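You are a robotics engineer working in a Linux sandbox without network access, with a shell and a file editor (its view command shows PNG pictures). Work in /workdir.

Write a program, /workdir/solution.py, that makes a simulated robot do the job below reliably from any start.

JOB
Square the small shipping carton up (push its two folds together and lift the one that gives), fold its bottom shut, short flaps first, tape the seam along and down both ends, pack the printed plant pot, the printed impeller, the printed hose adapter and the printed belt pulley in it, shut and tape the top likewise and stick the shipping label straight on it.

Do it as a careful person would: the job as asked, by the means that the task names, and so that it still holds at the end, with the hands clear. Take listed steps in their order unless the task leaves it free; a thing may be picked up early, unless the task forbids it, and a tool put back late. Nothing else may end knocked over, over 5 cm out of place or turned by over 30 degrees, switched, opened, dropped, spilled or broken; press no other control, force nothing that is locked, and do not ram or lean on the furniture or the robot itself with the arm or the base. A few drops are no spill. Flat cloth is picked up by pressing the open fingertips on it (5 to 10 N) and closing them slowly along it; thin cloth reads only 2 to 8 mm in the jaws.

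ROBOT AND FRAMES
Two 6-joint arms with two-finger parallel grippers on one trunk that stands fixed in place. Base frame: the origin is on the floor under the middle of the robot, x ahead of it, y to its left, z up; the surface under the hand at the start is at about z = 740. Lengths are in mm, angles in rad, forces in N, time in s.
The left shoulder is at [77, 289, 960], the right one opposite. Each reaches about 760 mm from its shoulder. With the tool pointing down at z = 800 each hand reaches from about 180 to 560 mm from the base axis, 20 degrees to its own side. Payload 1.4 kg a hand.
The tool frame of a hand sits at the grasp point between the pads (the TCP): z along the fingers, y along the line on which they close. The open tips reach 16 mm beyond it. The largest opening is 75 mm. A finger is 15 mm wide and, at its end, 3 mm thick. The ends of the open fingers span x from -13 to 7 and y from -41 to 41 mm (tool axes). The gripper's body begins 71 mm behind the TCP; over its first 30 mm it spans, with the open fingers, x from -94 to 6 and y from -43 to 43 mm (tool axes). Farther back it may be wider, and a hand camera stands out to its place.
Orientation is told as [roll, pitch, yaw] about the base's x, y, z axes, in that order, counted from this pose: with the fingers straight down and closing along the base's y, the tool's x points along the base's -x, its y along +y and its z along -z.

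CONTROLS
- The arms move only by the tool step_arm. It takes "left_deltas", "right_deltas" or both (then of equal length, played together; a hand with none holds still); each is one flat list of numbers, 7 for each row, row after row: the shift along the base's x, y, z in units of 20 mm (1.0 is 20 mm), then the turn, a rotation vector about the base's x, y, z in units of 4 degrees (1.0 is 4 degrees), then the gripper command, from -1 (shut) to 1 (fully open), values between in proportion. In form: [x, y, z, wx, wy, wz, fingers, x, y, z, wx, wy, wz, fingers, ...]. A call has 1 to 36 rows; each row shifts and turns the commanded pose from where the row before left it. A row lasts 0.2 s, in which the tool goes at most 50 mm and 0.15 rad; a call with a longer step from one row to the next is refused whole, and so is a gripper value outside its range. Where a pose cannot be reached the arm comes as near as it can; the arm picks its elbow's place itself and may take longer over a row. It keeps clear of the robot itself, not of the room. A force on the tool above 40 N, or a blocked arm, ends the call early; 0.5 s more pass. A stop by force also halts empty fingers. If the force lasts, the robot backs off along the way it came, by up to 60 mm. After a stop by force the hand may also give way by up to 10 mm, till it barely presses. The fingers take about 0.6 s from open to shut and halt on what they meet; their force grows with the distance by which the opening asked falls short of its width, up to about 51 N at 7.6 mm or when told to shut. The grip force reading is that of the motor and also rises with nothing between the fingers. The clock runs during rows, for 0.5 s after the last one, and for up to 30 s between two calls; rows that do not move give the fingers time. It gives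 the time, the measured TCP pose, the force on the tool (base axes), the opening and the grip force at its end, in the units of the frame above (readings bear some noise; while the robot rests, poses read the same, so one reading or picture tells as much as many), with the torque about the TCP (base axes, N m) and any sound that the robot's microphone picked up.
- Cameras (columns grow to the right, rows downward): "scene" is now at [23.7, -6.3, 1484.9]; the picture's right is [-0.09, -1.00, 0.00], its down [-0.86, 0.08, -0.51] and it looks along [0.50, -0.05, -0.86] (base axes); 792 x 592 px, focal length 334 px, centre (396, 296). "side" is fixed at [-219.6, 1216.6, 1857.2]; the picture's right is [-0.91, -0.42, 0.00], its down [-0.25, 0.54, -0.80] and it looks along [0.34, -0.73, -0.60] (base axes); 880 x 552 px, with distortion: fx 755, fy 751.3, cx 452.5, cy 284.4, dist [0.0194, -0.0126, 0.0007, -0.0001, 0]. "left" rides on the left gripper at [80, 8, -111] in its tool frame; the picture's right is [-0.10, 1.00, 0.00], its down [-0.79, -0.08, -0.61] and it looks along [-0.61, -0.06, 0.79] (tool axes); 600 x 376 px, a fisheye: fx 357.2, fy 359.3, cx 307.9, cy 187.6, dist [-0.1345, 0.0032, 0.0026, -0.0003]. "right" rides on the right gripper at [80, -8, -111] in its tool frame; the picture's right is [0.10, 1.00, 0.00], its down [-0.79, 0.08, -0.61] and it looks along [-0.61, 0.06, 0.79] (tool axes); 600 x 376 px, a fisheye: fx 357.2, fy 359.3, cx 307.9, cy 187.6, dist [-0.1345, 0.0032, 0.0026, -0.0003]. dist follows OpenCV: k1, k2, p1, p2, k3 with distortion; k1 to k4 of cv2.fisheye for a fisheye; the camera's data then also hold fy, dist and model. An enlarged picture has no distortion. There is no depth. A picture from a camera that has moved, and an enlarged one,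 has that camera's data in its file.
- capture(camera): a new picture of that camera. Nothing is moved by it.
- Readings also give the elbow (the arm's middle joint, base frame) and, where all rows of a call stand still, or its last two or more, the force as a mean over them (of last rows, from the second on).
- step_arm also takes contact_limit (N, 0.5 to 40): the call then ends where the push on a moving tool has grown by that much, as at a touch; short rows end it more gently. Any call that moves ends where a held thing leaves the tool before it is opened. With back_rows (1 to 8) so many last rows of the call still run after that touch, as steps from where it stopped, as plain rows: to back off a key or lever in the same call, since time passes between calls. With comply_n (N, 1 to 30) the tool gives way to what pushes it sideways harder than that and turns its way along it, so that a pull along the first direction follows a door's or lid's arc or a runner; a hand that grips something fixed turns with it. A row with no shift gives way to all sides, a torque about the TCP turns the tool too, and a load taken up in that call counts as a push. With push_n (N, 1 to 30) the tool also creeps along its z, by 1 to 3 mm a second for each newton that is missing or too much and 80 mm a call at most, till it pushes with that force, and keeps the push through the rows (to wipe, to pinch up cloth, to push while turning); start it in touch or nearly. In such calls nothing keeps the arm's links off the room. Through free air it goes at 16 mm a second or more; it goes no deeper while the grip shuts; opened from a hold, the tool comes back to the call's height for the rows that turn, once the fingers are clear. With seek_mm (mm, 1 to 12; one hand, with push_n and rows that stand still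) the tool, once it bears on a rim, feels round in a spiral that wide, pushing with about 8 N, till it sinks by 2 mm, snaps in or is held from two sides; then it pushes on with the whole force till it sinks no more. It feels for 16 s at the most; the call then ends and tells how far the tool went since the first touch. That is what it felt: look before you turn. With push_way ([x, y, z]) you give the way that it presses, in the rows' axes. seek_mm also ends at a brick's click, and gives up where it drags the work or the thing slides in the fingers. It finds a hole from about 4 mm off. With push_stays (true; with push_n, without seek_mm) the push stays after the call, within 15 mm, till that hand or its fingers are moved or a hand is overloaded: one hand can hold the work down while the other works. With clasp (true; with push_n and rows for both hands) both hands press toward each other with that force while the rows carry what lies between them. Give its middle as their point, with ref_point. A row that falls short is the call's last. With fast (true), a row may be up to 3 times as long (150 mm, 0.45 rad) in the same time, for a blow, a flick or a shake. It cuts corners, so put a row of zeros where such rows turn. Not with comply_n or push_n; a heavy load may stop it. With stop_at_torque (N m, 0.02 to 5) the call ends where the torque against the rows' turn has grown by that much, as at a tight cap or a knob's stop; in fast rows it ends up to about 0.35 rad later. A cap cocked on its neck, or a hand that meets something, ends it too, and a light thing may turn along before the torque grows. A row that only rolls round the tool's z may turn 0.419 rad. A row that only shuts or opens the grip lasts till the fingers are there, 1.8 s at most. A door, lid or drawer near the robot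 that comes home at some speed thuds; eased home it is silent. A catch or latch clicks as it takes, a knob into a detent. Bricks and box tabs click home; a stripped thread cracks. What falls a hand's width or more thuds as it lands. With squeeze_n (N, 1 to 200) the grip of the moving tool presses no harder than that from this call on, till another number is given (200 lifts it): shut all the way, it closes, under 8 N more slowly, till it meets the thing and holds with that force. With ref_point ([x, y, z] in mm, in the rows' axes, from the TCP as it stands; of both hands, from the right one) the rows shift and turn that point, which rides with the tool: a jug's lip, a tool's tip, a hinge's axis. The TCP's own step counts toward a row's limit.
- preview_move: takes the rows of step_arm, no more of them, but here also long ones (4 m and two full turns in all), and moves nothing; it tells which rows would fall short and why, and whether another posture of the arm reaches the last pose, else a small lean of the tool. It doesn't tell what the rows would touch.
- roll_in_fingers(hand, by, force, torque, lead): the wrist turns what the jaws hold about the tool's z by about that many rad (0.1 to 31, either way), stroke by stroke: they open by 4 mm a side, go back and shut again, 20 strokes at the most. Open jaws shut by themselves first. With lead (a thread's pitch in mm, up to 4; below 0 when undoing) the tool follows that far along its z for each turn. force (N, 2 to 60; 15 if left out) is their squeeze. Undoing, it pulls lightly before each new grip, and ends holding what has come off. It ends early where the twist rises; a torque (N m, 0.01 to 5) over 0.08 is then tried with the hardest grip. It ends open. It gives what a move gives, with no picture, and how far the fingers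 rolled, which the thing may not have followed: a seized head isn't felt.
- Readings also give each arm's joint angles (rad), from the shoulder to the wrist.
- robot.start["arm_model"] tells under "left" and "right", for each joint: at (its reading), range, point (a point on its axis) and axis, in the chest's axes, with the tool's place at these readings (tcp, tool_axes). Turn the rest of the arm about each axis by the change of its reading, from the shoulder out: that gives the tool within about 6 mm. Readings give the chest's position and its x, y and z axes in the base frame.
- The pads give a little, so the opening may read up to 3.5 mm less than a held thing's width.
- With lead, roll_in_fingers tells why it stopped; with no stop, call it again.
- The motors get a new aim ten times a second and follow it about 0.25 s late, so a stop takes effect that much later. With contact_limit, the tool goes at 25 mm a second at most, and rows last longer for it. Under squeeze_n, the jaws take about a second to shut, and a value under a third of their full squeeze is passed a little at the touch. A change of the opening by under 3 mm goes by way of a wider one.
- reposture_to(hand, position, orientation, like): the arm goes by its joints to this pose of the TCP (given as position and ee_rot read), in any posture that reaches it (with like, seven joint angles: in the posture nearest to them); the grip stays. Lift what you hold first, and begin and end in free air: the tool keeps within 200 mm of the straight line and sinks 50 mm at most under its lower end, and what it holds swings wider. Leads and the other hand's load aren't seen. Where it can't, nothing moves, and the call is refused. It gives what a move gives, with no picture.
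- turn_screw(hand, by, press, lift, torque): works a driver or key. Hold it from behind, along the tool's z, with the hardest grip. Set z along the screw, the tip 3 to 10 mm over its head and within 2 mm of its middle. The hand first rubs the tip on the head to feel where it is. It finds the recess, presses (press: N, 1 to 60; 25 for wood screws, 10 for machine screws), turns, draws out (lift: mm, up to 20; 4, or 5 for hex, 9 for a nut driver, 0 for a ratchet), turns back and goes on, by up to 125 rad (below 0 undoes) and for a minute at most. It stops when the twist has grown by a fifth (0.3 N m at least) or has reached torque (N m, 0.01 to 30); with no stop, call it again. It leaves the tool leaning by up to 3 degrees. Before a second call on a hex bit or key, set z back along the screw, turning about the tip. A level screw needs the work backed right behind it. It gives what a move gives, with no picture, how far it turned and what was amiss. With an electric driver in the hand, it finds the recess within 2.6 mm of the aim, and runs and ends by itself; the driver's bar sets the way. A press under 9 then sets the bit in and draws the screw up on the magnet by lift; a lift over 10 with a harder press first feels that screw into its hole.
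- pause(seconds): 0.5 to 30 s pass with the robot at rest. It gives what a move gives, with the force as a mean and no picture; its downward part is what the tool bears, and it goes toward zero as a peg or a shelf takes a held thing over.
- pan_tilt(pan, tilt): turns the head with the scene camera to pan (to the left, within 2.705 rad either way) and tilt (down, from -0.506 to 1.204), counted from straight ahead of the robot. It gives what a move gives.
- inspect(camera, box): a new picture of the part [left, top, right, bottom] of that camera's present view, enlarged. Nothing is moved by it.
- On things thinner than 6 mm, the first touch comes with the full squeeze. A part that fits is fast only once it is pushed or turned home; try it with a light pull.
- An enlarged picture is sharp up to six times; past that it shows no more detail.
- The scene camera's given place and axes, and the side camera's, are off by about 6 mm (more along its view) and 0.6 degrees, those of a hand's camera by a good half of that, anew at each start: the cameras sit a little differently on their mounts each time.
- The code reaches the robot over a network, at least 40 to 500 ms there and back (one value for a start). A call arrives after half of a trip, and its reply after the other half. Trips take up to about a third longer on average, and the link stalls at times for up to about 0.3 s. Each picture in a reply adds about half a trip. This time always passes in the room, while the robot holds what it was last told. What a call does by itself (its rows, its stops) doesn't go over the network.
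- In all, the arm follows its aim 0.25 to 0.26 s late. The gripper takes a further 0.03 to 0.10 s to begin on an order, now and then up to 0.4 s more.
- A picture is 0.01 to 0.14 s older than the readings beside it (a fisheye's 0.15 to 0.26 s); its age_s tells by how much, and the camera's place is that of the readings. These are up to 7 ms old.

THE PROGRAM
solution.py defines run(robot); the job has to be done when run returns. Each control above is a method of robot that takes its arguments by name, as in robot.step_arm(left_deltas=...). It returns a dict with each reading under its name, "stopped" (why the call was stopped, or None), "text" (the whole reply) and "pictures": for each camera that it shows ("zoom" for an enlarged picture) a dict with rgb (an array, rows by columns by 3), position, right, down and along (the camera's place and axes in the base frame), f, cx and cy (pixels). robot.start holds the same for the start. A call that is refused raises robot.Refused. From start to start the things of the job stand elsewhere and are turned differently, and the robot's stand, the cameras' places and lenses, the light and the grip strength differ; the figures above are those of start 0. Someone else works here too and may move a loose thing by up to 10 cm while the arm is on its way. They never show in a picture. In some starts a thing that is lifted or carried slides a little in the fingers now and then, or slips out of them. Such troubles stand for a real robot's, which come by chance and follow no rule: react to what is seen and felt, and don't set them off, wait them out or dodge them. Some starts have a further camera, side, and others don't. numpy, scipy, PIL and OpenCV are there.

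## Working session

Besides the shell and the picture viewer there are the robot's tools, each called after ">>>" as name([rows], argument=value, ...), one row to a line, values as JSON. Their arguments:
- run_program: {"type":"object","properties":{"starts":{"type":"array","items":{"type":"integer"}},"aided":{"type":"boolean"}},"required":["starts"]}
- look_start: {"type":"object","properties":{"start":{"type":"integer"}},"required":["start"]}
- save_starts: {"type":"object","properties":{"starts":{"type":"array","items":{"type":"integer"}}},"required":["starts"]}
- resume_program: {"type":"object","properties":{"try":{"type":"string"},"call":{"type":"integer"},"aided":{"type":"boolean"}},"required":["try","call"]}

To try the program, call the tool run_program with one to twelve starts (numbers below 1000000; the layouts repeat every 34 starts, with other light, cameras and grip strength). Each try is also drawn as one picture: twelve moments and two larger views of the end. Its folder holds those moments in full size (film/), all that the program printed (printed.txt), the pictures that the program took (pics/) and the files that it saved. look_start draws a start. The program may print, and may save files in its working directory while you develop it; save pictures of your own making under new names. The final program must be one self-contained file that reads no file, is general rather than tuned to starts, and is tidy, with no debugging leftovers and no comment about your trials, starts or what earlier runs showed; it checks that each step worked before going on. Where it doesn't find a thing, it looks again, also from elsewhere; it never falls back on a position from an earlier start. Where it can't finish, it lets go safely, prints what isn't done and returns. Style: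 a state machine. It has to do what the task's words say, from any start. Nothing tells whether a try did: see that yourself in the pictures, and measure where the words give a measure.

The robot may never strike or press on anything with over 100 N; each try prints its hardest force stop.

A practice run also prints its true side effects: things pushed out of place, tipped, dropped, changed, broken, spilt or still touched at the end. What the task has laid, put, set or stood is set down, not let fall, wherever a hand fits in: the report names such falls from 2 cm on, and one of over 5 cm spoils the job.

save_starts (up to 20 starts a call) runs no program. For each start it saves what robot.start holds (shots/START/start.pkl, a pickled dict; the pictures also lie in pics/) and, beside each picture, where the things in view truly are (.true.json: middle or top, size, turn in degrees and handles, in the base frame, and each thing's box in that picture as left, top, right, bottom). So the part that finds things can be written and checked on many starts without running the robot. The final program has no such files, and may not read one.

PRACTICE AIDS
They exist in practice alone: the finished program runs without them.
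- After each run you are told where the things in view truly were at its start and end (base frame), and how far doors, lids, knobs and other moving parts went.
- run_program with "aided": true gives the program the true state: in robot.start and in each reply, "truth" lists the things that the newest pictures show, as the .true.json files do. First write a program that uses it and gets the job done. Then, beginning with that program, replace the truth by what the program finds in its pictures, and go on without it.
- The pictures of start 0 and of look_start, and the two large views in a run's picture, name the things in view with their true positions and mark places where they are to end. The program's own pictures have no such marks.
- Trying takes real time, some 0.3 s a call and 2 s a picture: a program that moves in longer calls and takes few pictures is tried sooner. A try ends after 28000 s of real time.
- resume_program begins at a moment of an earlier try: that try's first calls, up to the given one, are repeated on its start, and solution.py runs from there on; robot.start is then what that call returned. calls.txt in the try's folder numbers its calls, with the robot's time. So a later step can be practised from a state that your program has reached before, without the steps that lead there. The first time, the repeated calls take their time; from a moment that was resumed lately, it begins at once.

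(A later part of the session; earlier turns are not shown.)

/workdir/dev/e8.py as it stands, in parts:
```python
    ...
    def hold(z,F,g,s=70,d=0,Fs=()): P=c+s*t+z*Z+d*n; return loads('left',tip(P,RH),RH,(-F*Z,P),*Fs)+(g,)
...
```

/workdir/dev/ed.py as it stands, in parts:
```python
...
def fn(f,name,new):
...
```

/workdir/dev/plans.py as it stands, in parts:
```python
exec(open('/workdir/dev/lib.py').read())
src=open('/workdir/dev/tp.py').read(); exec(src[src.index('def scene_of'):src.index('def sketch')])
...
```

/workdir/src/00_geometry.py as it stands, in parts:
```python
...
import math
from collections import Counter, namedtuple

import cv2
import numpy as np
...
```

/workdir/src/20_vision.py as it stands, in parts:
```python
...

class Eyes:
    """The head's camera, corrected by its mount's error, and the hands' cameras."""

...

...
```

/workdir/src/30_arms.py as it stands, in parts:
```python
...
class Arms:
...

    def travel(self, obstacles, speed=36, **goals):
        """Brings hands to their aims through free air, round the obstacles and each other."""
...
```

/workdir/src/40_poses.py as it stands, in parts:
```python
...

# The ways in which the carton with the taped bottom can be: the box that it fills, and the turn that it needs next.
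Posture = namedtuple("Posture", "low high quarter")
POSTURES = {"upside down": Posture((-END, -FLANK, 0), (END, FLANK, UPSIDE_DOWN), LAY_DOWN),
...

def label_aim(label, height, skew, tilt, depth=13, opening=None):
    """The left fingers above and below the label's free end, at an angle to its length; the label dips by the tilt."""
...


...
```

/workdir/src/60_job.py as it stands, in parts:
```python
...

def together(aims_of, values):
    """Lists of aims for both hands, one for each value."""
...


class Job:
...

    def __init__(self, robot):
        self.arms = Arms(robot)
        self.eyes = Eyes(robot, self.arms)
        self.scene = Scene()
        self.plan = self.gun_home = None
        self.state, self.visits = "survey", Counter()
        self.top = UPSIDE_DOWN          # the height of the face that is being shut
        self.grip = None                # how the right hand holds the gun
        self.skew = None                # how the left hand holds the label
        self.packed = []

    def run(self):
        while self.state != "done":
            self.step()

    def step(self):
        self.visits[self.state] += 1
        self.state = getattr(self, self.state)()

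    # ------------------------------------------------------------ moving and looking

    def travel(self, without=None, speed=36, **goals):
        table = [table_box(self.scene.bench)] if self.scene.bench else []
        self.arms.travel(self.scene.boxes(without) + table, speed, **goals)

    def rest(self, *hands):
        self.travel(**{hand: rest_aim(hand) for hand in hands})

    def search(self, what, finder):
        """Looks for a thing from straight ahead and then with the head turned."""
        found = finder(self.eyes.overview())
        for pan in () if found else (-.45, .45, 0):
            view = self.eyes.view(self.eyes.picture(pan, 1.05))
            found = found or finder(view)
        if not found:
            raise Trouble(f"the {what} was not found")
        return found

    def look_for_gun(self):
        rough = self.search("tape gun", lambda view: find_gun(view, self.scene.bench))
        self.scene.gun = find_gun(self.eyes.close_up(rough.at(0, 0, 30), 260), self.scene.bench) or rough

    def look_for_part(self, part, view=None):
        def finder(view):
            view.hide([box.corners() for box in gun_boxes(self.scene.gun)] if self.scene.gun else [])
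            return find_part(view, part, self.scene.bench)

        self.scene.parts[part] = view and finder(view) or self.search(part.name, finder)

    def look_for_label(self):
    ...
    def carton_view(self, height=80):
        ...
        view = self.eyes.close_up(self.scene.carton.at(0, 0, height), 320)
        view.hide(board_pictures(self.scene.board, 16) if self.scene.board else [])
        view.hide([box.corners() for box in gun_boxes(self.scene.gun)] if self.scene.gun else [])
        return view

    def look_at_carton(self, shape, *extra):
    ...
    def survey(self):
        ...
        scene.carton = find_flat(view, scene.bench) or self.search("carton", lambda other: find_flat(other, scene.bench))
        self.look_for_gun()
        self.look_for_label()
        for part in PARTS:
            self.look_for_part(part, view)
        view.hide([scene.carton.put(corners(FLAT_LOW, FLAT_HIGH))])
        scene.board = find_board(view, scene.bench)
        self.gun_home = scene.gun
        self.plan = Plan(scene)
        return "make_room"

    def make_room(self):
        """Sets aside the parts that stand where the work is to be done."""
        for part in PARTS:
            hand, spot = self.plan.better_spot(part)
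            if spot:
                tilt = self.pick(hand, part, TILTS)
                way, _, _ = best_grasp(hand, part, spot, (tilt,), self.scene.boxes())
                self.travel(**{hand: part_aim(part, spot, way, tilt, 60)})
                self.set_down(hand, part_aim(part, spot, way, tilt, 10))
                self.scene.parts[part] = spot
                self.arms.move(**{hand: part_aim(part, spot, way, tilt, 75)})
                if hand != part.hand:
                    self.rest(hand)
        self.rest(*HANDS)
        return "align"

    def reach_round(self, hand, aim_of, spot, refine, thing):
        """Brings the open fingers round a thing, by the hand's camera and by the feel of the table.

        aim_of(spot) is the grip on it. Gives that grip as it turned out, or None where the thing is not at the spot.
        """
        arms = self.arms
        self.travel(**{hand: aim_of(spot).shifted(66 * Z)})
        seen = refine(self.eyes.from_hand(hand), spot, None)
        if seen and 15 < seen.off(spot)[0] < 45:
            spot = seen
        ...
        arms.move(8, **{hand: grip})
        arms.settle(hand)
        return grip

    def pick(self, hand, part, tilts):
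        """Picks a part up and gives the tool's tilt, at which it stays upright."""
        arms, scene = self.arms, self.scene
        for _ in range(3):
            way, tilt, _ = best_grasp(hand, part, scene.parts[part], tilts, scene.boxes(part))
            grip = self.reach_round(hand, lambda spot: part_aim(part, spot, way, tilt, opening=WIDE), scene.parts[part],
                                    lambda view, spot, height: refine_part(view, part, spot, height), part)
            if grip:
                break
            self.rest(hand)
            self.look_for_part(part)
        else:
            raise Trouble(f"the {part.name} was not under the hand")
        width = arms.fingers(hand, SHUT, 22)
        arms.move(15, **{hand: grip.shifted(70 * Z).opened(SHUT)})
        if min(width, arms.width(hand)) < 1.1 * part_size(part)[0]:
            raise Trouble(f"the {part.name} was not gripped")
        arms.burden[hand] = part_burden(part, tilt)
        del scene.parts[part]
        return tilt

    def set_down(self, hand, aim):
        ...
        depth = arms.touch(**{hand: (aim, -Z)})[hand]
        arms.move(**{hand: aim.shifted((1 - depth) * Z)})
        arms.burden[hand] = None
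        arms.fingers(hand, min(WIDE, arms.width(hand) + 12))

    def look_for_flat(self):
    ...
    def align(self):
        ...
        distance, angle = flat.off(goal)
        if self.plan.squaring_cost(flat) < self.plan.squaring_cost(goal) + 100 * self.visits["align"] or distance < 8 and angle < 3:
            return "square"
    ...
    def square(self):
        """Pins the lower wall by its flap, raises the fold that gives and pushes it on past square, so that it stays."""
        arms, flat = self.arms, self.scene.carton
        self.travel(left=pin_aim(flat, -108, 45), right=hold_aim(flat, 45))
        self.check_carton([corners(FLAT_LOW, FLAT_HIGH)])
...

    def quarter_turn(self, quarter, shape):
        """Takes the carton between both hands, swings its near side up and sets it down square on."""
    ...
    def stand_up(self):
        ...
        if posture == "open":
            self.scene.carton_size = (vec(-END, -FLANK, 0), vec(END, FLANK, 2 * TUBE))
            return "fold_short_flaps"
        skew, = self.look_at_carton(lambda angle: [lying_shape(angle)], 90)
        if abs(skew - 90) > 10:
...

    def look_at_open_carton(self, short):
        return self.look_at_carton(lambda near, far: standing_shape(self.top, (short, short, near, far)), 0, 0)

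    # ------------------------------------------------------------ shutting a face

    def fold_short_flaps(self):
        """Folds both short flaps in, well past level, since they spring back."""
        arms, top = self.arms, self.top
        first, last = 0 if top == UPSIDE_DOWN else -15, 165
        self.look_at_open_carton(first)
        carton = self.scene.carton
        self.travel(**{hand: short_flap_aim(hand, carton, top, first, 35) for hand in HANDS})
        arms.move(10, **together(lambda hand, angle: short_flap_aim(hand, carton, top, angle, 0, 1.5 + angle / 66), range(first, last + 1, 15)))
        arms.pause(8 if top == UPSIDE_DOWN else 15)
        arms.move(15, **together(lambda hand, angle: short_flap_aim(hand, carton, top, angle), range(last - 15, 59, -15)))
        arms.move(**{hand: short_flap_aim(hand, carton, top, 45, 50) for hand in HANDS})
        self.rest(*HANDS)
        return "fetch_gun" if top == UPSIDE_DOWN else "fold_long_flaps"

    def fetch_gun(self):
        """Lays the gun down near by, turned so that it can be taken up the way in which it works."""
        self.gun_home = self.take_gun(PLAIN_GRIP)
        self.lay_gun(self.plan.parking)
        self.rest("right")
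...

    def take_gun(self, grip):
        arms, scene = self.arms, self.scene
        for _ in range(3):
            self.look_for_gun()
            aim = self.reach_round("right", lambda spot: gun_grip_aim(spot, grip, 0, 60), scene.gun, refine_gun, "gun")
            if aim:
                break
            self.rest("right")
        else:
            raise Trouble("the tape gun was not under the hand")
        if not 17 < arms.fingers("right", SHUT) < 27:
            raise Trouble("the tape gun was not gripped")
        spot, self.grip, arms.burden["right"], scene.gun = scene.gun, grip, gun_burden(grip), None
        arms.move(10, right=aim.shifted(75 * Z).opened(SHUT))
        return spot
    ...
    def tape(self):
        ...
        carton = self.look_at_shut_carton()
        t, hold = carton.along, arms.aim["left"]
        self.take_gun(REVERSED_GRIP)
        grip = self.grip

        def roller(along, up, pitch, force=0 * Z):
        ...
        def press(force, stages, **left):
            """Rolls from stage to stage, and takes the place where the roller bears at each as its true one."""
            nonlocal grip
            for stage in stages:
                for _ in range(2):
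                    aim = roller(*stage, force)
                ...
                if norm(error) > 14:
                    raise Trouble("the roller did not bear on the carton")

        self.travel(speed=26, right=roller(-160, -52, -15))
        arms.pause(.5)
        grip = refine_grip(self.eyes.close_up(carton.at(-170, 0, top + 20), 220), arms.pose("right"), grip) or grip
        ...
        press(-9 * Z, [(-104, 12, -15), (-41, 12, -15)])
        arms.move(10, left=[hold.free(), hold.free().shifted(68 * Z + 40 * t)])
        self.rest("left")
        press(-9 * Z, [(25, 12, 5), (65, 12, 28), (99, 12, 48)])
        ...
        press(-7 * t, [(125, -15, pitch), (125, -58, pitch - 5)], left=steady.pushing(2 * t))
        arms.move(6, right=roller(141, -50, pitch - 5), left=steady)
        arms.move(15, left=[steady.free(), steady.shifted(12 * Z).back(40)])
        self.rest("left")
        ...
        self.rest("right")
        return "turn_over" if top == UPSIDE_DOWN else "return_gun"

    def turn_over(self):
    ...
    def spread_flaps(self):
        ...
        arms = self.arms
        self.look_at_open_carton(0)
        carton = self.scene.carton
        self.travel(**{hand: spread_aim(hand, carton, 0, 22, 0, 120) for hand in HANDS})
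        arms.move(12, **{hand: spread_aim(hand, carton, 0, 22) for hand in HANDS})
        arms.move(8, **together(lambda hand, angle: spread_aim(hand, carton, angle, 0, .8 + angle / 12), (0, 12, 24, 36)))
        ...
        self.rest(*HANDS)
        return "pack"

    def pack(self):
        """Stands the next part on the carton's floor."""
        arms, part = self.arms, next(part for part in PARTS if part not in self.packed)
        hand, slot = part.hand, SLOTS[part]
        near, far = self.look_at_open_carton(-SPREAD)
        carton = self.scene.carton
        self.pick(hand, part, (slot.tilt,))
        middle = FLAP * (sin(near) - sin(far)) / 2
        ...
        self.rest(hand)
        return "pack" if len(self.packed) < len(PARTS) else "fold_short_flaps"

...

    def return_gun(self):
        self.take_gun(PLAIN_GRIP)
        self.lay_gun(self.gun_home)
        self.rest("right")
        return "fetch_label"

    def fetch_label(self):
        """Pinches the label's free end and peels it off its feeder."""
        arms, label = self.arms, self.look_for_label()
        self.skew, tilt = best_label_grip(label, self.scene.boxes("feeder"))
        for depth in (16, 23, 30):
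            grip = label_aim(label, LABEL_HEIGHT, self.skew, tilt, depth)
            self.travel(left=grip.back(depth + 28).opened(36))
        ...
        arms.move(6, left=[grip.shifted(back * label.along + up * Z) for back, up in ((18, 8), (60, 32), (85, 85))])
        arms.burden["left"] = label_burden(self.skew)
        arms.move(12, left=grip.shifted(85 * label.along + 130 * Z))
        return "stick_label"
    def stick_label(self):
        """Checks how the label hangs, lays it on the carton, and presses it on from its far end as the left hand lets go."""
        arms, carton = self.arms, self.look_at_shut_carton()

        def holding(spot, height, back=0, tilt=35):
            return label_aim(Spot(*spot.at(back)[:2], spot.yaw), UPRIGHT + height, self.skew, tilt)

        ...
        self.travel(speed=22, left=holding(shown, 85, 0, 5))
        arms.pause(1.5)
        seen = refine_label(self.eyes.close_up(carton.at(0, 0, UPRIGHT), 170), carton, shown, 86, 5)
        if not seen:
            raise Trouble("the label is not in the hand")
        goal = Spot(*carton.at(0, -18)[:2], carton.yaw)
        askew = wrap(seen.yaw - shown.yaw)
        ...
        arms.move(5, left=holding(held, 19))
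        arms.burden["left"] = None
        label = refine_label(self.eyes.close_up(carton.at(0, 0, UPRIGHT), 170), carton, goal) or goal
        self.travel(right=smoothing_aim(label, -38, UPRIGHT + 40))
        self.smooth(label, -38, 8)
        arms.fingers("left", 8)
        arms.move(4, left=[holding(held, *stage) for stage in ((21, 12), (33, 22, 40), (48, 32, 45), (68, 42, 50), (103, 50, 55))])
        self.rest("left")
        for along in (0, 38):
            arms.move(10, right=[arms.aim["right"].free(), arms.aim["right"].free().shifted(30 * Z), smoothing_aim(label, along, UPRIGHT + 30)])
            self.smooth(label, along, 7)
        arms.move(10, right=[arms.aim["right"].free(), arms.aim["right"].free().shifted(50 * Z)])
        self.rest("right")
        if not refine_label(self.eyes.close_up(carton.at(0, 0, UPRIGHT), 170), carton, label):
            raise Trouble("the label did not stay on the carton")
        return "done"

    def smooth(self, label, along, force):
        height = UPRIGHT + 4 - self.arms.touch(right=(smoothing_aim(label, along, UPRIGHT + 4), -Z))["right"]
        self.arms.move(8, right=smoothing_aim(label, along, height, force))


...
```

View /workdir/view/a.png

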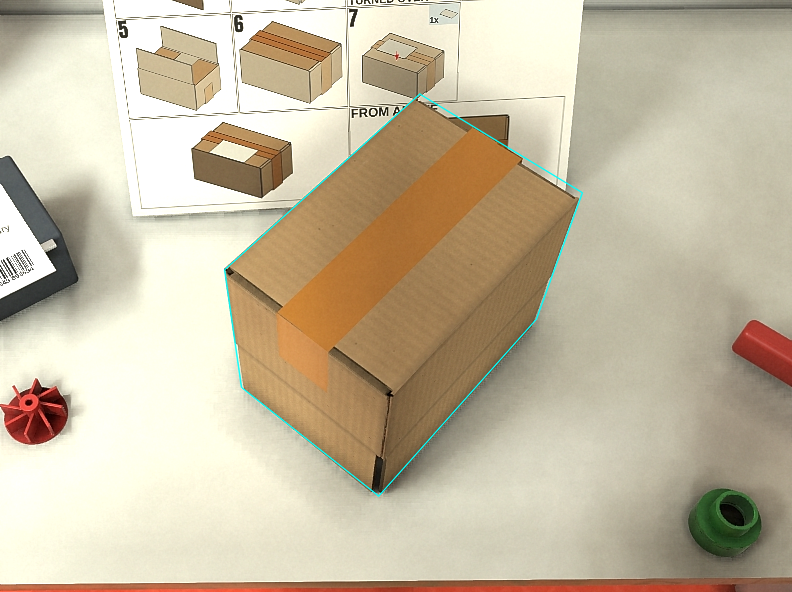

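```bash
cd /workdir && cp -r src /tmp/src_before_recovery && cat > /tmp/e.py <<'E'
import sys; sys.path.insert(0,'/workdir/dev')
from ed import *
J='60_job'
sub(J,'''def together(aims_of''','''STEPS = ("square the carton up", "fold its bottom shut", "tape its bottom", "pack the parts", "fold its top shut", "tape its top",
         "put the tape gun back", "stick the label on")
MOST_VISITS = {"make_room": 8, "turn_over": 10, "pack": 14, "recover": 30}          # 5 for any other state

Carried = namedtuple("Carried", "hand part spot tilt")


def together(aims_of''')
s=open('src/60_job.py').read()
a=s.index('    def __init__(self, robot):'); b=s.index('    # ------------------------------------------------------------ moving and looking')
s=s[:a]+'''    def __init__(self, robot):
        self.arms = Arms(robot)
        self.eyes = Eyes(robot, self.arms)
        self.scene = Scene()
        self.plan = self.gun_home = None
        self.state = self.retry = "survey"
        self.visits = Counter()
        self.undone = list(STEPS)
        self.top = UPSIDE_DOWN          # the height of the face that is being shut
        self.holding = False            # whether the left hand holds the long flaps down
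        self.grip = None                # how the right hand holds the gun
        self.carried = None             # the part that a hand holds
        self.skew = None                # how the left hand holds the label
        self.packed = []

    def run(self):
        while self.state != "done":
            self.step()
        print("Not done: " + "; ".join(self.undone) if self.undone else "The job is done.")

    def step(self):
        """Runs one state. After trouble the job recovers and goes on at self.retry, by default that same state."""
        state = self.state
        self.visits[state, self.top] += 1
        if self.visits[state, self.top] > MOST_VISITS.get(state, 5):
            state = "give_up"
        if state != "recover":
            self.retry = state
        try:
            self.state = getattr(self, state)()
        except Trouble as trouble:
            print(f"{state}: {trouble}")
            self.state = "recover"

    def finished(self, step):
        self.undone = [other for other in self.undone if other != step]

    # ------------------------------------------------------------ when something goes wrong

    def recover(self):
        self.let_go()
        for part in PARTS if self.plan else ():
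            if part not in self.scene.parts and part not in self.packed:
                self.look_for_lost(part)
        return self.retry

    def give_up(self):
        self.holding = False
        for tidy_up in (self.let_go, self.let_go, self.return_gun) if self.gun_home else (self.let_go,):
            with suppress(Trouble):
                tidy_up()
        return "done"

    def let_go(self):
        """Draws the hands back, puts down what they still hold and brings them to rest."""
        arms, scene = self.arms, self.scene
        hands = ("right",) if self.holding else HANDS
        arms.pause(1.5)
        if self.grip and arms.width("right") < 10:
            self.grip = arms.burden["right"] = None
        if self.carried and arms.width(self.carried.hand) < 10:
            self.carried = arms.burden[self.carried.hand] = None
        if self.skew is not None and arms.width("left") < .12:
            self.skew = arms.burden["left"] = None
        for hand in hands:
            with suppress(Trouble):
                self.draw_back(hand)
        if self.grip:
            self.lay_gun(self.plan.parking)
        if self.carried:
            self.stand_part(self.carried.spot)
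        if self.gun_home and not scene.gun:
            scene.gun = self.plan.parking
        for hand in hands:
            self.rest(hand)
            arms.resync(hand)

    def draw_back(self, hand):
        """Frees the fingers of a flap that they pinch, and lifts the hand off the work or out of the carton."""
        arms, carton, here = self.arms, self.scene.carton, self.arms.pose(hand)
        if norm(here.position - rest_aim(hand).position) < 40:
            return
        if not arms.burden[hand] and 1.2 < arms.width(hand) < 6:
            arms.move(8, **{hand: here})
            arms.fingers(hand, 22)
            arms.move(15, **{hand: here.back(70)})
        else:
            inside = carton and (np.abs((here.tip - carton.origin) @ carton.axes)[:2] < (END - 5, FLANK - 5)).all()
            lift = max(45, TABLE + self.scene.carton_size[1][2] + 35 - here.tip[2]) if inside else 45
            arms.move(12, **{hand: [here.back(10), here.back(10).shifted(lift * Z)]})

    def look_for_lost(self, part):
        """Looks for a part on the table and, if the carton is open for packing, in there."""
        if self.retry == "pack" and not find_part(self.parts_view(self.eyes.overview()), part, self.scene.bench):
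            for hand in (part.hand, OTHER[part.hand]):
                self.travel(**{hand: peering_aim(hand, self.scene.carton)})
                inside = shows_inside(self.eyes.from_hand(hand), self.scene.carton, part)
                self.rest(hand)
                if inside:
                    self.packed.append(part)
                    return
        self.look_for_part(part)

'''+s[b:]
open('src/60_job.py','w').write(s)
sub('00_geometry','from collections import Counter, namedtuple\n','from collections import Counter, namedtuple\nfrom contextlib import suppress\n')
fn(J,'search','''
    def search(self, what, finder):
        """Looks for a thing from straight ahead, then with the head turned, then from the resting hands."""
        found = finder(self.eyes.overview())
        for pan in () if found else (-.45, .45, 0):
            view = self.eyes.view(self.eyes.picture(pan, 1.05))
            found = found or finder(view)
        for hand in HANDS:
            if not found and not self.arms.burden[hand] and self.arms.pose(hand).position[2] > 1150:
                found = finder(self.eyes.from_hand(hand))
        if not found:
            raise Trouble(f"the {what} was not found")
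        return found
''')
fn(J,'look_for_part','''
    def parts_view(self, view):
        """The view without the gun, which has the colour of one of the parts."""
        view.hide([box.corners() for box in gun_boxes(self.scene.gun)] if self.scene.gun else [])
        return view

    def look_for_part(self, part):
        self.scene.parts[part] = self.search(part.name, lambda view: find_part(self.parts_view(view), part, self.scene.bench))
''')
sub(J,'''        view.hide(board_pictures(self.scene.board, 16) if self.scene.board else [])
        view.hide([box.corners() for box in gun_boxes(self.scene.gun)] if self.scene.gun else [])
        return view
''','''        view.hide(board_pictures(self.scene.board, 16) if self.scene.board else [])
        return self.parts_view(view)
''')
sub(J,'''            self.look_for_part(part, view)
''','''            scene.parts[part] = find_part(self.parts_view(view), part, scene.bench)
        scene.parts = {part: spot for part, spot in scene.parts.items() if spot}
        for part in set(PARTS) - set(scene.parts):
            self.look_for_part(part)
''')
sub(J,'''        self.gun_home = scene.gun
''','')
fn(J,'make_room','''
    def make_room(self):
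        """Sets aside the parts that stand where the work is to be done."""
        for part in PARTS:
            self.set_aside(part)
        self.rest(*HANDS)
        return "align"

    def set_aside(self, part):
        """Moves a part to a better spot, if it needs one."""
        hand, spot = self.plan.better_spot(part)
        if spot:
            self.pick(hand, part, TILTS)
            self.stand_part(spot)
            self.rest(hand)

    def stand_part(self, spot):
        """Stands the part that is carried on the table."""
        hand, part, _, tilt = self.carried
        way, _, _ = best_grasp(hand, part, spot, (tilt,), self.scene.boxes())
        self.travel(**{hand: part_aim(part, spot, way, tilt, 60)})
        self.set_down(hand, part_aim(part, spot, way, tilt, 10))
        self.scene.parts[part] = spot
        self.arms.move(**{hand: part_aim(part, spot, way, tilt, 75)})
''')
fn(J,'pick','''
    def pick(self, hand, part, tilts):
        """Picks a part up, with the tool leaning by one of the tilts."""
        arms, scene, spot = self.arms, self.scene, self.scene.parts[part]
        way, tilt, _ = best_grasp(hand, part, spot, tilts, scene.boxes(part))
        try:
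            grip = self.reach_round(hand, lambda at: part_aim(part, at, way, tilt, opening=WIDE), spot,
                                    lambda view, at, height: refine_part(view, part, at, height), part)
        finally:
            del scene.parts[part]
        if not grip:
            raise Trouble(f"the {part.name} was not under the hand")
        self.carried, arms.burden[hand] = Carried(hand, part, spot, tilt), part_burden(part, tilt)
        arms.fingers(hand, SHUT, 22)
        arms.move(15, **{hand: grip.shifted(70 * Z).opened(SHUT)})
        self.check_carried()

    def check_carried(self):
        if self.arms.width(self.carried.hand) < 10:
            raise Trouble(f"the {self.carried.part.name} is not in the hand")
''')
sub(J,'''        arms.move(**{hand: aim.shifted((1 - depth) * Z)})
        arms.burden[hand] = None
''','''        arms.move(**{hand: aim.shifted((1 - depth) * Z)})
        self.check_carried()
        self.carried = arms.burden[hand] = None
''')
sub(J,'100 * self.visits["align"] or','100 * (self.visits["align", self.top] - 1) or')
sub(J,'''        arms, flat = self.arms, self.scene.carton
        self.travel(left=pin_aim''','''        arms, flat, self.retry = self.arms, self.scene.carton, "align"
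        self.travel(left=pin_aim''')
sub(J,'''            self.scene.carton_size = (vec(-END, -FLANK, 0), vec(END, FLANK, 2 * TUBE))
''','''            self.scene.carton_size = (vec(-END, -FLANK, 0), vec(END, FLANK, 2 * TUBE))
            self.finished("square the carton up")
''')
fn(J,'quarter_turn','''
    def clasp(self, quarter, shape):
        """Takes the carton by its end walls between both hands, and gives their gap from where the walls were seen."""
        carton = self.scene.carton
        self.travel(**{hand: clasp_aim(hand, carton, quarter, 0, 0, 26) for hand in HANDS})
        self.check_carton(shape)
        depths = self.arms.touch(**{hand: (clasp_aim(hand, carton, quarter, 0, 0, 2), -SIDE[hand] * carton.along) for hand in HANDS})
        return 2 - sum(depths.values()) / 2

    def unclasp(self, quarter, share, gap):
        carton = self.scene.carton = self.plan.square_on
        self.arms.move(10, **together(lambda hand, away: clasp_aim(hand, carton, quarter, share, 0, away), (gap, 28)))
        self.rest(*HANDS)

    def quarter_turn(self, quarter, shape):
        """Swings the carton's near side up between both hands, and sets it down square on."""
        start, gap = self.scene.carton, self.clasp(quarter, shape)

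        def turning(hand, stage):
            return clasp_aim(hand, start.towards(self.plan.square_on, min(1, 1.6 * stage[0])), quarter, *stage, gap, 5.5)

        self.scene.carton_size = (vec(-END, -TUBE, 0), vec(END, TUBE, 2 * TUBE))
        self.arms.move(9, 4, **together(turning, [(0, 0), (0, 15)] + [(share, 18) for share in steps(0, 1, .17)]))
        self.arms.move(5, **together(turning, [(1, -3)]))
        self.unclasp(quarter, 1, gap)
''')
fn(J,'look_at_open_carton','''
    def look_at_open_carton(self, short):
        """Gives the shape of the standing carton, whose short flaps are folded in by an angle, and its long flaps' angles."""
        near, far = self.look_at_carton(lambda *long: standing_shape(self.top, (short, short, *long)), 0, 0)
        return standing_shape(self.top, (short, short, near, far)), near, far

    def face_open_carton(self, short):
        """As look_at_open_carton, but shoves the carton back first if it has strayed from its station."""
        seen = self.look_at_open_carton(short)
        start, goal = self.scene.carton, self.plan.square_on
        if start.off(goal)[0] < 42 and start.off(goal)[1] < 14:
            return seen
        gap = self.clasp(SHOVE, seen[0])
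        self.arms.move(8, 3, **together(lambda hand, share: clasp_aim(hand, start.towards(goal, share), SHOVE, 0, 0, gap, 5.5), np.linspace(0, 1, 5)))
        self.unclasp(SHOVE, 0, gap)
        return self.look_at_open_carton(short)
''')
sub('40_poses','''
# The ways in which the carton with''','''SHOVE = Quarter(72, 0, (0, 0), (45, 45), (54, 54))          # for sliding the standing carton, without a turn

# The ways in which the carton with''')
sub(J,'''        self.look_at_open_carton(first)
        carton = self.scene.carton
        self.travel(**{hand: short_flap_aim(hand, carton, top, first, 35) for hand in HANDS})
''','''        shape, _, _ = self.face_open_carton(first)
        carton = self.scene.carton
        self.travel(**{hand: short_flap_aim(hand, carton, top, first, 35) for hand in HANDS})
        self.check_carton(shape)
''')
sub(J,'''        arms.pause(8 if''','''        if max(norm(arms.beyond(hand, arms.aim[hand])) for hand in HANDS) > 22:
            raise Trouble("the short flaps did not go down")
        arms.pause(8 if''')
sub(J,'''return "fetch_gun" if top == UPSIDE_DOWN else "fold_long_flaps"''','''return "fold_long_flaps" if self.gun_home else "fetch_gun"''')
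sub(J,'''        self.gun_home = self.take_gun(PLAIN_GRIP)
''','''        self.take_gun(PLAIN_GRIP)
''')
fn(J,'take_gun','''
    def take_gun(self, grip):
        arms, scene = self.arms, self.scene
        self.look_for_gun()
        aim = self.reach_round("right", lambda spot: gun_grip_aim(spot, grip, 0, 60), scene.gun, refine_gun, "gun")
        if not aim:
            raise Trouble("the tape gun was not under the hand")
        if not 17 < arms.fingers("right", SHUT) < 27:
            arms.fingers("right", 60)
            raise Trouble("the tape gun was not gripped")
        self.gun_home = self.gun_home or scene.gun
        self.grip, arms.burden["right"], scene.gun = grip, gun_burden(grip), None
        arms.move(10, right=aim.shifted(75 * Z).opened(SHUT))
''')
fn(J,'fold_long_flaps','''
    def draw_carton(self, start, goal, far):
        """Draws the open carton over the table by its far flap, which the left hand pinches."""
        self.arms.move(10, 3, left=[pinch_aim(start.towards(goal, share), self.top, far, 4, -1) for share in np.linspace(0, 1, 6)]
                       + [pinch_aim(goal, self.top, far)])
        self.scene.carton = goal

    def fold_long_flaps(self):
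        """Draws the carton round by its far flap, folds both long flaps and leaves the left hand holding them down."""
        arms, top, goal = self.arms, self.top, self.plan.taping
        shape, _, far = self.look_at_open_carton(90)
        start = self.scene.carton
        start = start.turned(max(0, SQUARE_ON + 2 - start.yaw), start.at(80, FLANK))
        self.travel(left=pinch_aim(start, top, far, opening=50).back(70))
        self.check_carton(shape)
        arms.move(15, left=pinch_aim(start, top, far))
        if not 1.2 < arms.fingers("left", SHUT) < 6:
            arms.fingers("left", 40)
            arms.move(15, left=arms.aim["left"].back(70))
            raise Trouble("the far flap was not gripped")
        self.draw_carton(start, goal, far)
        self.look_at_open_carton(90)
        carton = self.scene.carton
        pinch = pinch_aim(goal, top, far)

        def folding(hand, angle):
            push = near_flap_aim(carton, top, angle, 0, np.interp(angle, (0, 80, 90), (1, 6, 10)))
            force, at = push.loads[0]
            return push if hand == "right" else pinch.pushing(-(force @ carton.across) * carton.across, at).pushing(-5 * Z, carton.at(30))

        self.travel(right=near_flap_aim(carton, top, 0, 40))
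        self.fold_near_flap(folding, carton, far)
        most = next((angle for angle in (76, 70, 64) if Sweep([("left", pinch_aim(carton, top, angle))]).cost([]) < 150), 58)
        self.retry = "refold_long_flaps"
        arms.move(8, 4, left=[pinch_aim(carton, top, angle, 0, 5) for angle in steps(0, most, 13)])
        arms.pause(4)
        free = most - 31
        arms.move(8, 4, left=[pinch_aim(carton, top, most - 16, 0, 3), pinch_aim(carton, top, free)])
        arms.fingers("left", 22)
        arms.move(15, left=pinch_aim(carton, top, free).back(75))
        return self.hold_long_flaps(free - 8)

    def fold_near_flap(self, folding, carton, far):
        """Where a short flap that has risen again is in the near flap's way, the carton goes back to have that folded."""
        arms = self.arms
        for angles in (range(0, 51, 10), range(60, 91, 10)):
            arms.move(8, 4, **together(folding, angles))
            if norm(arms.beyond("right", arms.aim["right"])) > 21:
                self.retry = "fold_short_flaps"
                arms.move(12, left=pinch_aim(carton, self.top, far), right=arms.pose("right").back(50))
                self.rest("right")
                self.draw_carton(carton, self.plan.square_on.turned(5, self.plan.square_on.origin), far)
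                raise Trouble("the near flap did not go down")

    def hold_long_flaps(self, far):
        """Presses the far flap down from an angle; the left fingers then span the seam, and relieve the right hand."""
        arms, carton, top = self.arms, self.scene.carton, self.top
        self.scene.carton_size = (vec(-END, -FLANK, 0), vec(END, FLANK, top + 60))
        over = straddle_aim(carton, top, far, 8)
        self.travel(left=over.shifted(45 * Z))
        arms.move(12, left=over)
        arms.move(6, left=[straddle_aim(carton, top, angle, 0, np.interp(angle, (far, 90), (1, 7))) for angle in steps(far, 90, 9)])
        off = near_flap_aim(carton, top, 90)
        arms.move(8, left=straddle_aim(carton, top).pushing(-20 * Z), right=off.shifted(4 * Z))
        if not -16 < arms.beyond("left", arms.aim["left"])[2] < 14:
            raise Trouble("the long flaps did not go down")
        arms.move(right=off.shifted(12 * Z).back(60))
        self.scene.carton_size, self.holding = (vec(-END, -FLANK, 0), vec(END, FLANK, top)), True
        self.rest("right")
        self.finished("fold its bottom shut" if top == UPSIDE_DOWN else "fold its top shut")
        return "tape"

    def refold_long_flaps(self):
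        """Presses the long flaps down again after the hands have had to let go of them."""
        far, = self.look_at_carton(lambda angle: standing_shape(self.top, (90, 90, 70, angle)), 60)
        if far < 28:
            return "fold_long_flaps"
        self.scene.carton_size = (vec(-END, -FLANK, 0), vec(END, FLANK, self.top + 60))
        self.travel(right=near_flap_aim(self.scene.carton, self.top, 20, 40))
        self.arms.move(8, 4, right=[near_flap_aim(self.scene.carton, self.top, angle, 0, angle / 18) for angle in range(20, 91, 10)])
        return self.hold_long_flaps(min(far, 70) - 8)
''')
sub(J,'''        self.take_gun(REVERSED_GRIP)
        grip = self.grip
''','''        self.take_gun(REVERSED_GRIP)
        grip = self.grip
''')
sub(J,'''            nonlocal grip
            for stage in stages:''','''            nonlocal grip
            arms.sounds.clear()
            for stage in stages:''')
sub(J,'''                    raise Trouble("the roller did not bear on the carton")
''','''                    raise Trouble("the roller did not bear on the carton")
            if not any("rip" in sound for sound in arms.sounds):
                raise Trouble("no tape came off the roll")
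''')
sub(J,'''        arms.move(10, left=[hold.free(), hold.free().shifted(68 * Z + 40 * t)])
''','''        self.holding, self.retry = False, "refold_long_flaps"
        arms.move(10, left=[hold.free(), hold.free().shifted(68 * Z + 40 * t)])
''')
sub(J,'''        arms.move(6, right=roller(141, -50, pitch - 5), left=steady)
''','''        self.retry = "check_tape"
        arms.move(6, right=roller(141, -50, pitch - 5), left=steady)
''')
sub(J,'''        return "turn_over" if top == UPSIDE_DOWN else "return_gun"
''','''        return "check_tape"

    def check_tape(self):
        self.retry = "refold_long_flaps"
        carton = self.look_at_shut_carton()
        if taped_share(self.carton_view(), carton, self.top) < .8:
            raise Trouble("the tape does not cover the seam")
        self.finished("tape its bottom" if self.top == UPSIDE_DOWN else "tape its top")
        return "turn_over" if self.top == UPSIDE_DOWN else "return_gun"
''')
sub(J,'''        self.look_at_open_carton(0)
        carton = self.scene.carton
        self.travel(**{hand: spread_aim(hand, carton, 0, 22, 0, 120) for hand in HANDS})
''','''        shape, _, _ = self.face_open_carton(0)
        carton = self.scene.carton
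        self.travel(**{hand: spread_aim(hand, carton, 0, 22, 0, 120) for hand in HANDS})
        self.check_carton(shape)
''')
sub(J,'''        arms, part = self.arms, next(part for part in PARTS if part not in self.packed)
        hand, slot = part.hand, SLOTS[part]
        near, far = self.look_at_open_carton(-SPREAD)
        carton = self.scene.carton
''','''        arms, part = self.arms, next((part for part in PARTS if part not in self.packed), None)
        if not part:
            self.finished("pack the parts")
            return "fold_short_flaps"
        hand, slot = part.hand, SLOTS[part]
        shape, near, far = self.face_open_carton(-SPREAD)
        carton = self.scene.carton
        if best_grasp(hand, part, self.scene.parts[part], (slot.tilt,), self.scene.boxes(part))[2] > 500:
            self.set_aside(part)
''')
sub(J,'''        arms.settle(hand)
        arms.move(12, **{hand: way_in[1:]''','''        arms.settle(hand)
        self.check_carton(shape)
        self.check_carried()
        arms.move(12, **{hand: way_in[1:]''')
sub(J,'''return "pack" if len(self.packed) < len(PARTS) else "fold_short_flaps"''','''return "pack"''')
fn(J,'return_gun','''
    def return_gun(self):
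        self.look_for_gun()
        distance, angle = self.scene.gun.off(self.gun_home)
        if distance < 22 and angle < 14:
            self.finished("put the tape gun back")
            return "fetch_label"
        self.take_gun(PLAIN_GRIP)
        self.lay_gun(self.gun_home)
        self.rest("right")
        return "return_gun"
''')
sub(J,'''        arms, scene = self.arms, self.scene
        self.look_for_gun()
        aim = self.reach''','''        arms, scene = self.arms, self.scene
        aim = self.reach''')
sub(J,'''        self.take_gun(PLAIN_GRIP)
        self.lay_gun(self.plan.parking)''','''        self.look_for_gun()
        self.take_gun(PLAIN_GRIP)
        self.lay_gun(self.plan.parking)''')
sub(J,'''        self.take_gun(REVERSED_GRIP)
''','''        self.look_for_gun()
        self.take_gun(REVERSED_GRIP)
''')
sub(J,'''        self.skew, tilt = best_label_grip(label, self.scene.boxes("feeder"))
''','''        skew, tilt = best_label_grip(label, self.scene.boxes("feeder"))
''')
sub(J,'label_aim(label, LABEL_HEIGHT, self.skew, tilt, depth)','label_aim(label, LABEL_HEIGHT, skew, tilt, depth)')
sub(J,'''        arms.burden["left"] = label_burden(self.skew)
''','''        self.skew, self.retry, arms.burden["left"] = skew, "stick_label", label_burden(skew)
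''')
sub(J,'''        arms, carton = self.arms, self.look_at_shut_carton()

        def holding''','''        if self.skew is None:
            return "fetch_label"
        arms, carton = self.arms, self.look_at_shut_carton()

        def holding''')
sub(J,'''        arms.pause(1.5)
        seen = refine_label''','''        self.check_carton(standing_shape(UPRIGHT))
        seen = refine_label''')
sub(J,'''        arms.burden["left"] = None
        label = refine_label(self.eyes.close_up(carton.at(0, 0, UPRIGHT), 170), carton, goal) or goal
        self.travel(right=smoothing_aim(label, -38, UPRIGHT + 40))
        self.smooth(label, -38, 8)
        arms.fingers("left", 8)
        arms.move(4, left=[holding(held, *stage) for stage in ((21, 12), (33, 22, 40), (48, 32, 45), (68, 42, 50), (103, 50, 55))])
        self.rest("left")
''','''        arms.burden["left"], self.retry = None, "smooth_label"
        label = self.look_at_label() or goal
        with suppress(Trouble):
            self.travel(right=smoothing_aim(label, -38, UPRIGHT + 40))
            self.smooth(label, -38, 8)
        arms.fingers("left", 8)
        arms.move(4, left=[holding(held, *stage) for stage in ((21, 12), (33, 22, 40), (48, 32, 45), (68, 42, 50), (103, 50, 55))])
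        self.rest("left")
        arms.move(10, right=[arms.aim["right"].free(), arms.aim["right"].free().shifted(35 * Z)])
        return "smooth_label"

    def look_at_label(self):
        carton = self.scene.carton
        return refine_label(self.eyes.close_up(carton.at(0, 0, UPRIGHT), 170), carton, label_goal(carton))

    def smooth_label(self):
        arms = self.arms
        self.rest("right")
        carton, label = self.look_at_shut_carton(), self.look_at_label()
        if not label:
            raise Trouble("the label is not on the carton")
        self.travel(right=smoothing_aim(label, 0, UPRIGHT + 35))
''')
s=open('src/60_job.py').read()
a=s.index('        for along in (0, 38):\n'); b=s.index('    def smooth(self')
s=s[:a]+'''        for along in (0, 38):
            arms.move(10, right=smoothing_aim(label, along, UPRIGHT + 30))
            self.smooth(label, along, 7)
            arms.move(10, right=[arms.aim["right"].free(), arms.aim["right"].free().shifted(35 * Z)])
        self.rest("right")
        label = self.look_at_label()
        if not label:
            raise Trouble("the label did not stay on the carton")
        if label.off(carton)[1] < 8:
            self.finished("stick the label on")
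        return "done"

'''+s[b:]
open('src/60_job.py','w').write(s)
sub(J,'goal = Spot(*carton.at(0, -18)[:2], carton.yaw)','goal = label_goal(carton)')
sub('40_poses','def label_aim(','''def peering_aim(hand, carton):
    """The hand over the open carton, with its camera looking in."""
    way = -SIDE[hand] * carton.along
    return Aim(carton.at(SIDE[hand] * 25, 0, 265), axes(leaning(way, 25), way), (), WIDE)


def label_goal(carton):
    return Spot(*carton.at(0, -18)[:2], carton.yaw)


def label_aim(''')
sub('20_vision','class Eyes:','''def taped_share(view, carton, top):
    """The share of the seam on which the deeper colour of the tape shows."""
    view.colour()
    lines = [[(along, across, top - 3) for along in range(-95, 96, 5)] for across in (-54, 0, 54)]
    near, seam, far = np.nan_to_num(view.sample(view.hsv[1], carton.put(lines)))
    return float((seam > np.median([near, far]) + .1).mean())


def shows_inside(view, carton, part):
    """Whether a part's colour shows in the open carton."""
    inside = view.silhouette([carton.put(corners((-END, -FLANK, 0), (END, FLANK, 50)))]) > 0
    solid = cv2.erode((view.colour(part.colour) & inside).astype(np.uint8), np.ones((5, 5), np.uint8))
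    return bool(view.blobs(solid > 0, TABLE + 25, 350))


class Eyes:''')
sub('30_arms','''    def travel(self, obstacles''','''    def resync(self, hand):
        """Tells the arm its aim afresh and in full, since a stop leaves it open what it was last told."""
        aim = self.aim[hand]
        with suppress(self.robot.Refused):
            self.note(self.robot.reposture_to(hand=hand, position=aim.position.tolist(), like=list(self.reading[hand + "_joint angles"]),
                                              orientation=Rotation.from_matrix(aim.axes @ DOWN).as_euler("xyz").tolist()))
            self.command[hand] = aim

    def travel(self, obstacles''')
E
python3 /tmp/e.py; python3 - <<'E'
import pickle
s=pickle.load(open('/workdir/shots/0/start.pkl','rb')) if __import__('os').path.exists('/workdir/shots/0/start.pkl') else None
print(s and [k for k in s])
E
./mk none ""
```

```text
['stopped', 'text', 'time_s', 'left_position', 'left_ee_rot', 'left_wrist_force', 'left_torque', 'left_gripper_width', 'left_finger_force', 'left_joint angles', 'left_elbow', 'right_position', 'right_ee_rot', 'right_wrist_force', 'right_torque', 'right_gripper_width', 'right_finger_force', 'right_joint angles', 'right_elbow', 'chest position', 'chest axes', 'head pan, tilt', 'pictures', 'arm_model']
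03:12:58
```

```bash
cd /workdir && cat > /tmp/e.py <<'E'
import sys; sys.path.insert(0,'/workdir/dev')
from ed import *
J='60_job'
s=open('src/40_poses.py').read(); a=s.index('def peering_aim'); b=s.index('def label_goal'); open('src/40_poses.py','w').write(s[:a]+s[b:])
s=open('src/20_vision.py').read(); a=s.index('def shows_inside'); b=s.index('class Eyes:'); open('src/20_vision.py','w').write(s[:a]+s[b:])
fn(J,'look_for_lost','''
    def look_for_lost(self, part):
        """A part that has left the hand is on the table, or in the carton if it was over that."""
        try:
            self.look_for_part(part)
        except Trouble:
            if part != self.fallen_in:
                raise
        if self.retry == "pack" and (part not in self.scene.parts or self.over_carton(self.scene.parts[part].origin, 20)):
            self.scene.parts.pop(part, None)
            self.packed.append(part)

    def over_carton(self, point, margin):
        carton = self.scene.carton
        return carton is not None and (np.abs((point - carton.origin) @ carton.axes)[:2] < vec(END, FLANK) + margin).all()
''')
fn(J,'let_go','''
    def let_go(self):
        """Draws the hands back, puts down what they still hold and brings them to rest."""
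        arms = self.arms
        arms.pause(1.5)
        if self.grip and arms.width("right") < 10:
            self.grip = arms.burden["right"] = None
        if self.carried and arms.width(self.carried.hand) < 10:
            self.fallen_in = self.carried.part if self.over_carton(arms.pose(self.carried.hand).tip, 10) else None
            self.carried = arms.burden[self.carried.hand] = None
        if self.skew is not None and arms.width("left") < .12:
            self.skew = arms.burden["left"] = None
        hands = ("right",) if self.hold else HANDS
        if self.hold:
            arms.move(8, left=self.hold)
        for hand in hands:
            with suppress(Trouble):
                self.draw_back(hand)
        if self.grip:
            self.lay_gun(self.plan.parking)
        if self.carried:
            self.stand_part(self.carried.spot)
        for hand in hands:
            self.rest(hand)
            arms.resync(hand)
''')
fn(J,'draw_back','''
    def draw_back(self, hand):
        """Frees the fingers of a sheet that they pinch, or lifts the hand off the work and out of the carton."""
        arms, here = self.arms, self.arms.pose(hand)
        if norm(here.position - rest_aim(hand).position) < 40:
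            return
        if not arms.burden[hand] and arms.opening[hand] == SHUT and .12 < arms.width(hand) < 6:
            arms.move(8, **{hand: here})
            arms.fingers(hand, 22)
            arms.move(15, **{hand: here.back(70)})
        else:
            rim = TABLE + self.scene.carton_size[1][2] if self.over_carton(here.tip, -5) else TABLE
            arms.move(12, **{hand: [here.back(10), here.back(10).shifted(max(45, rim + 35 - here.tip[2]) * Z)]})
''')
fn(J,'give_up','''
    def give_up(self):
        """Leaves the hands free and the gun where it was found."""
        self.hold = None
        for tidy_up in (self.let_go, self.return_label, self.return_gun, self.let_go, self.return_gun):
            with suppress(Trouble):
                tidy_up()
        return "done"

    def return_label(self):
        if self.skew is not None:
            over = label_aim(Spot(*self.scene.feeder.at(20)[:2], self.scene.feeder.yaw), LABEL_HEIGHT + 20, self.skew, 35)
            self.travel(left=over.shifted(70 * Z))
            self.arms.move(8, left=over)
            self.skew = self.arms.burden["left"] = None
''')
sub(J,'''        self.holding = False            # whether the left hand holds the long flaps down
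''','''        self.hold = None                # how the left hand holds the long flaps down
''')
sub(J,'''        self.packed = []

    def run''','''        self.fallen_in = None           # a part that left the hand over the carton
        self.packed = []

    def run''')
sub(J,'''self.scene.carton_size, self.holding = (vec(-END, -FLANK, 0), vec(END, FLANK, top)), True''','''self.scene.carton_size, self.hold = (vec(-END, -FLANK, 0), vec(END, FLANK, top)), arms.aim["left"]''')
sub(J,'t, hold = carton.along, arms.aim["left"]','t, hold = carton.along, self.hold')
sub(J,'self.holding, self.retry = False, "refold_long_flaps"','self.hold, self.retry = None, "refold_long_flaps"')
sub(J,'100 * (self.visits["align", self.top] - 1) or','100 * self.visits["align", self.top] or')
sub(J,'"recover": 30}','"recover": 16}')
fn(J,'look_for_part','''
    def look_for_part(self, part, view=None):
        def finder(view):
            return find_part(self.without_gun(view), part, self.scene.bench)

        self.scene.parts[part] = view and finder(view) or self.search(part.name, finder)
''')
sub(J,'''            scene.parts[part] = find_part(self.parts_view(view), part, scene.bench)
        scene.parts = {part: spot for part, spot in scene.parts.items() if spot}
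        for part in set(PARTS) - set(scene.parts):
            self.look_for_part(part)
''','''            self.look_for_part(part, view)
''')
sub(J,'parts_view','without_gun',0)
sub(J,'''        """The view without the gun, which has the colour of one of the parts."""''','''        """Strikes the gun out of a view, since it has the colours of the carton and of a part."""''')
sub(J,'''            self.set_aside(part)
        self.rest(*HANDS)
''','''            self.set_aside(part)
''')
sub(J,'''        self.look_for_gun()
        distance, angle = self.scene.gun.off(self.gun_home)
''','''        self.look_for_gun()
        distance, angle = self.scene.gun.off(self.gun_home or self.scene.gun)
''')
sub(J,'''        arms, carton = self.arms, self.look_at_shut_carton()

        def holding''','''        arms, carton, skew = self.arms, self.look_at_shut_carton(), self.skew

        def holding''')
sub(J,'UPRIGHT + height, self.skew, tilt)','UPRIGHT + height, skew, tilt)')
sub(J,'''arms.burden["left"], self.retry = None, "smooth_label"''','''self.skew, arms.burden["left"], self.retry = None, None, "smooth_label"''')
sub(J,'''        self.hold = None
        for tidy_up in (self.let_go, self.return_label, self.return_gun, self.let_go, self.return_gun):''','''        self.hold = None
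        for tidy_up in (self.let_go, self.return_label, self.let_go) + (self.return_gun, self.let_go) * 2 * bool(self.gun_home):''')
E
python3 /tmp/e.py; cat >> dev/harness.py <<'E'
def print(*a): _log('## ',*a)
_rs=Arms.resync
def _lrs(s,h):
    e=s.beyond(h,s.aim[h]); _rs(s,h); _log('   > resync',h,_I(e),'->',_I(s.beyond(h,s.aim[h])),s.reading['text'][:60].replace('\n',' '))
Arms.resync=_lrs
E
./mk none "job.undone=list(STEPS); job.hold=job.carried=job.fallen_in=None; job.retry='stick_label'; job.state='recover'; job.visits=Counter(); job.arms.command['right']=job.arms.command['right'].shifted(15*X)"
```

```text
03:13:54
```

>>> resume_program(try="runs/062_start0", call=430, aided=true)

```text
start 0: the program crashed; ended at 923 s after 0 calls; force stops 0; side effects: order label is still touched; picture: runs/065_start0/film.png
truly, at the start (base frame, mm): small shipping carton middle [407.0, -21.0, 742.0], turned -72.0 degrees; printed plant pot middle [387.0, 366.0, 764.0], turned 66.0 degrees; small shipping carton inside top [364.0, -34.0, 818.0], turned -72.0 degrees; printed impeller middle [389.0, 205.0, 753.0], turned 149.0 degrees; printed hose adapter middle [301.0, -304.0, 759.0], turned -127.0 degrees; printed belt pulley middle [286.0, -426.0, 751.0], turned -105.0 degrees; shipping label middle [524.0, 278.0, 815.0], turned -57.0 degrees; small shipping carton back bottom flap middle [368.0, -191.0, 751.0], turned to 0.0 degrees (shut 90.0, open 0.0); small shipping carton front bottom flap middle [322.0, -48.0, 742.0], turned to 0.0 degrees (shut 90.0, open 0.0); small shipping carton left bottom flap middle [315.0, -13.0, 748.0], turned to 0.0 degrees (shut 90.0, open 0.0); small shipping carton back wall middle [453.0, -163.0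, 751.0], turned to 178.0 degrees (shut 90.0, open 0.0); small shipping carton left wall middle [396.0, 13.0, 748.0], turned to 2.0 degrees (shut 90.0, open 0.0); small shipping carton left top flap middle [477.0, 39.0, 748.0], turned to 0.0 degrees (shut 90.0, open 0.0); small shipping carton back top flap middle [537.0, -136.0, 751.0], turned to 0.0 degrees (shut 90.0, open 0.0); small shipping carton front top flap middle [491.0, 7.0, 742.0], turned to 0.0 degrees (shut 90.0, open 0.0); label feeder middle [546.0, 292.0, 777.0], turned -57.0 degrees
truly, at the end (base frame, mm): small shipping carton middle [513.0, -19.0, 792.0], turned -43.0 degrees; shipping label middle [448.0, 232.0, 925.0], turned -58.0 degrees; label feeder middle [546.0, 292.0, 777.0], turned -57.0 degrees; small shipping carton left top flap middle [407.0, -24.0, 835.0], turned to 96.5 degrees (shut 90.0, open 0.0); small shipping carton left wall middle [379.0, 1.0, 792.0], turned to 89.5 degrees (shut 90.0, open 0.0); small shipping carton front top flap middle [487.0, -47.0, 843.0], turned to 90.7 degrees (shut 90.0, open 0.0); small shipping carton left bottom flap middle [407.0, -25.0, 745.0], turned to 89.7 degrees (shut 90.0, open 0.0); new nozzle middle [520.0, 436.0, 764.0], turned -90.0 degrees; small shipping carton back top flap middle [434.0, -104.0, 843.0], turned to 90.8 degrees (shut 90.0, open 0.0); silicone heater cover middle [440.0, 470.0, 751.0], turned -90.0 degrees; cooling duct middle [355.0, 482.0, 750.0], turned -90.0 degrees; clogged nozzle middle [520.0, 484.0, 764.0], turned -90.0 degrees; small shipping carton back wall middle [408.0, -132.0, 792.0], turned to 90.5 degrees (shut 90.0, open 0.0); leaflet middle [717.0, -33.0, 873.0], turned -86.0 degrees; steel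 thumb nut middle [350.0, 600.0, 749.0], turned -90.0 degrees
truly, parts that move: small shipping carton back bottom flap turns from 90 (shut) to 0 (open) degrees: 0 at the start, 0 to 0 on the way, 0 at the end; small shipping carton front bottom flap turns from 90 (shut) to 0 (open) degrees: 0 at the start, 0 to 0 on the way, 0 at the end; small shipping carton left bottom flap turns from 90 (shut) to 0 (open) degrees: 0 at the start, 0 to 89.7 on the way, 89.7 at the end; small shipping carton back wall turns from 90 (shut) to 0 (open) degrees: 178 at the start, 90.5 to 178 on the way, 90.5 at the end; small shipping carton left wall turns from 90 (shut) to 0 (open) degrees: 2 at the start, 2 to 89.5 on the way, 89.5 at the end; small shipping carton left top flap turns from 90 (shut) to 0 (open) degrees: 0 at the start, 0 to 96.5 on the way, 96.5 at the end; small shipping carton back top flap turns from 90 (shut) to 0 (open) degrees: 0 at the start, 0 to 90.8 on the way, 90.8 at the end; small shipping carton front top flap turns from 90 (shut) to 0 (open) degrees: 0 at the start, 0 to 90.7 on the way, 90.7 at the end
Traceback (most recent call last):
  File "solution.py", line 2216, in run
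    f=best[2][:-4]+'pkl'; job,_R.n=_Un(open(f,'rb')).load(); _log('resumed',f,round(best[0],1),job.state); job.arms.reading=robot.start
                                                             ~~~~^^^^^^^^^^^^^^^^^^^^^^^^^^^^^^^^^^^^^^^^
  File "solution.py", line 2151, in _log
    with open('log.txt','a') as f: print(*a,file=f)
                                   ~~~~~^^^^^^^^^^^
TypeError: print() got an unexpected keyword argument 'file'

During handling of the above exception, another exception occurred:

Traceback (most recent call last):
  File "solution.py", line 2232, in run
    except Exception: _log('== EXC',_tb.format_exc()[-700:])
                      ~~~~^^^^^^^^^^^^^^^^^^^^^^^^^^^^^^^^^^
  File "solution.py", line 2151, in _log
    with open('log.txt','a') as f: print(*a,file=f)
                                   ~~~~~^^^^^^^^^^^
TypeError: print() got an unexpected keyword argument 'file'
```

```bash
cd /workdir; ./lg 065 start0 | grep -v "tou |" | tail -38 | cut -c1-150
```

```text
=== /workdir/runs/065_start0
```

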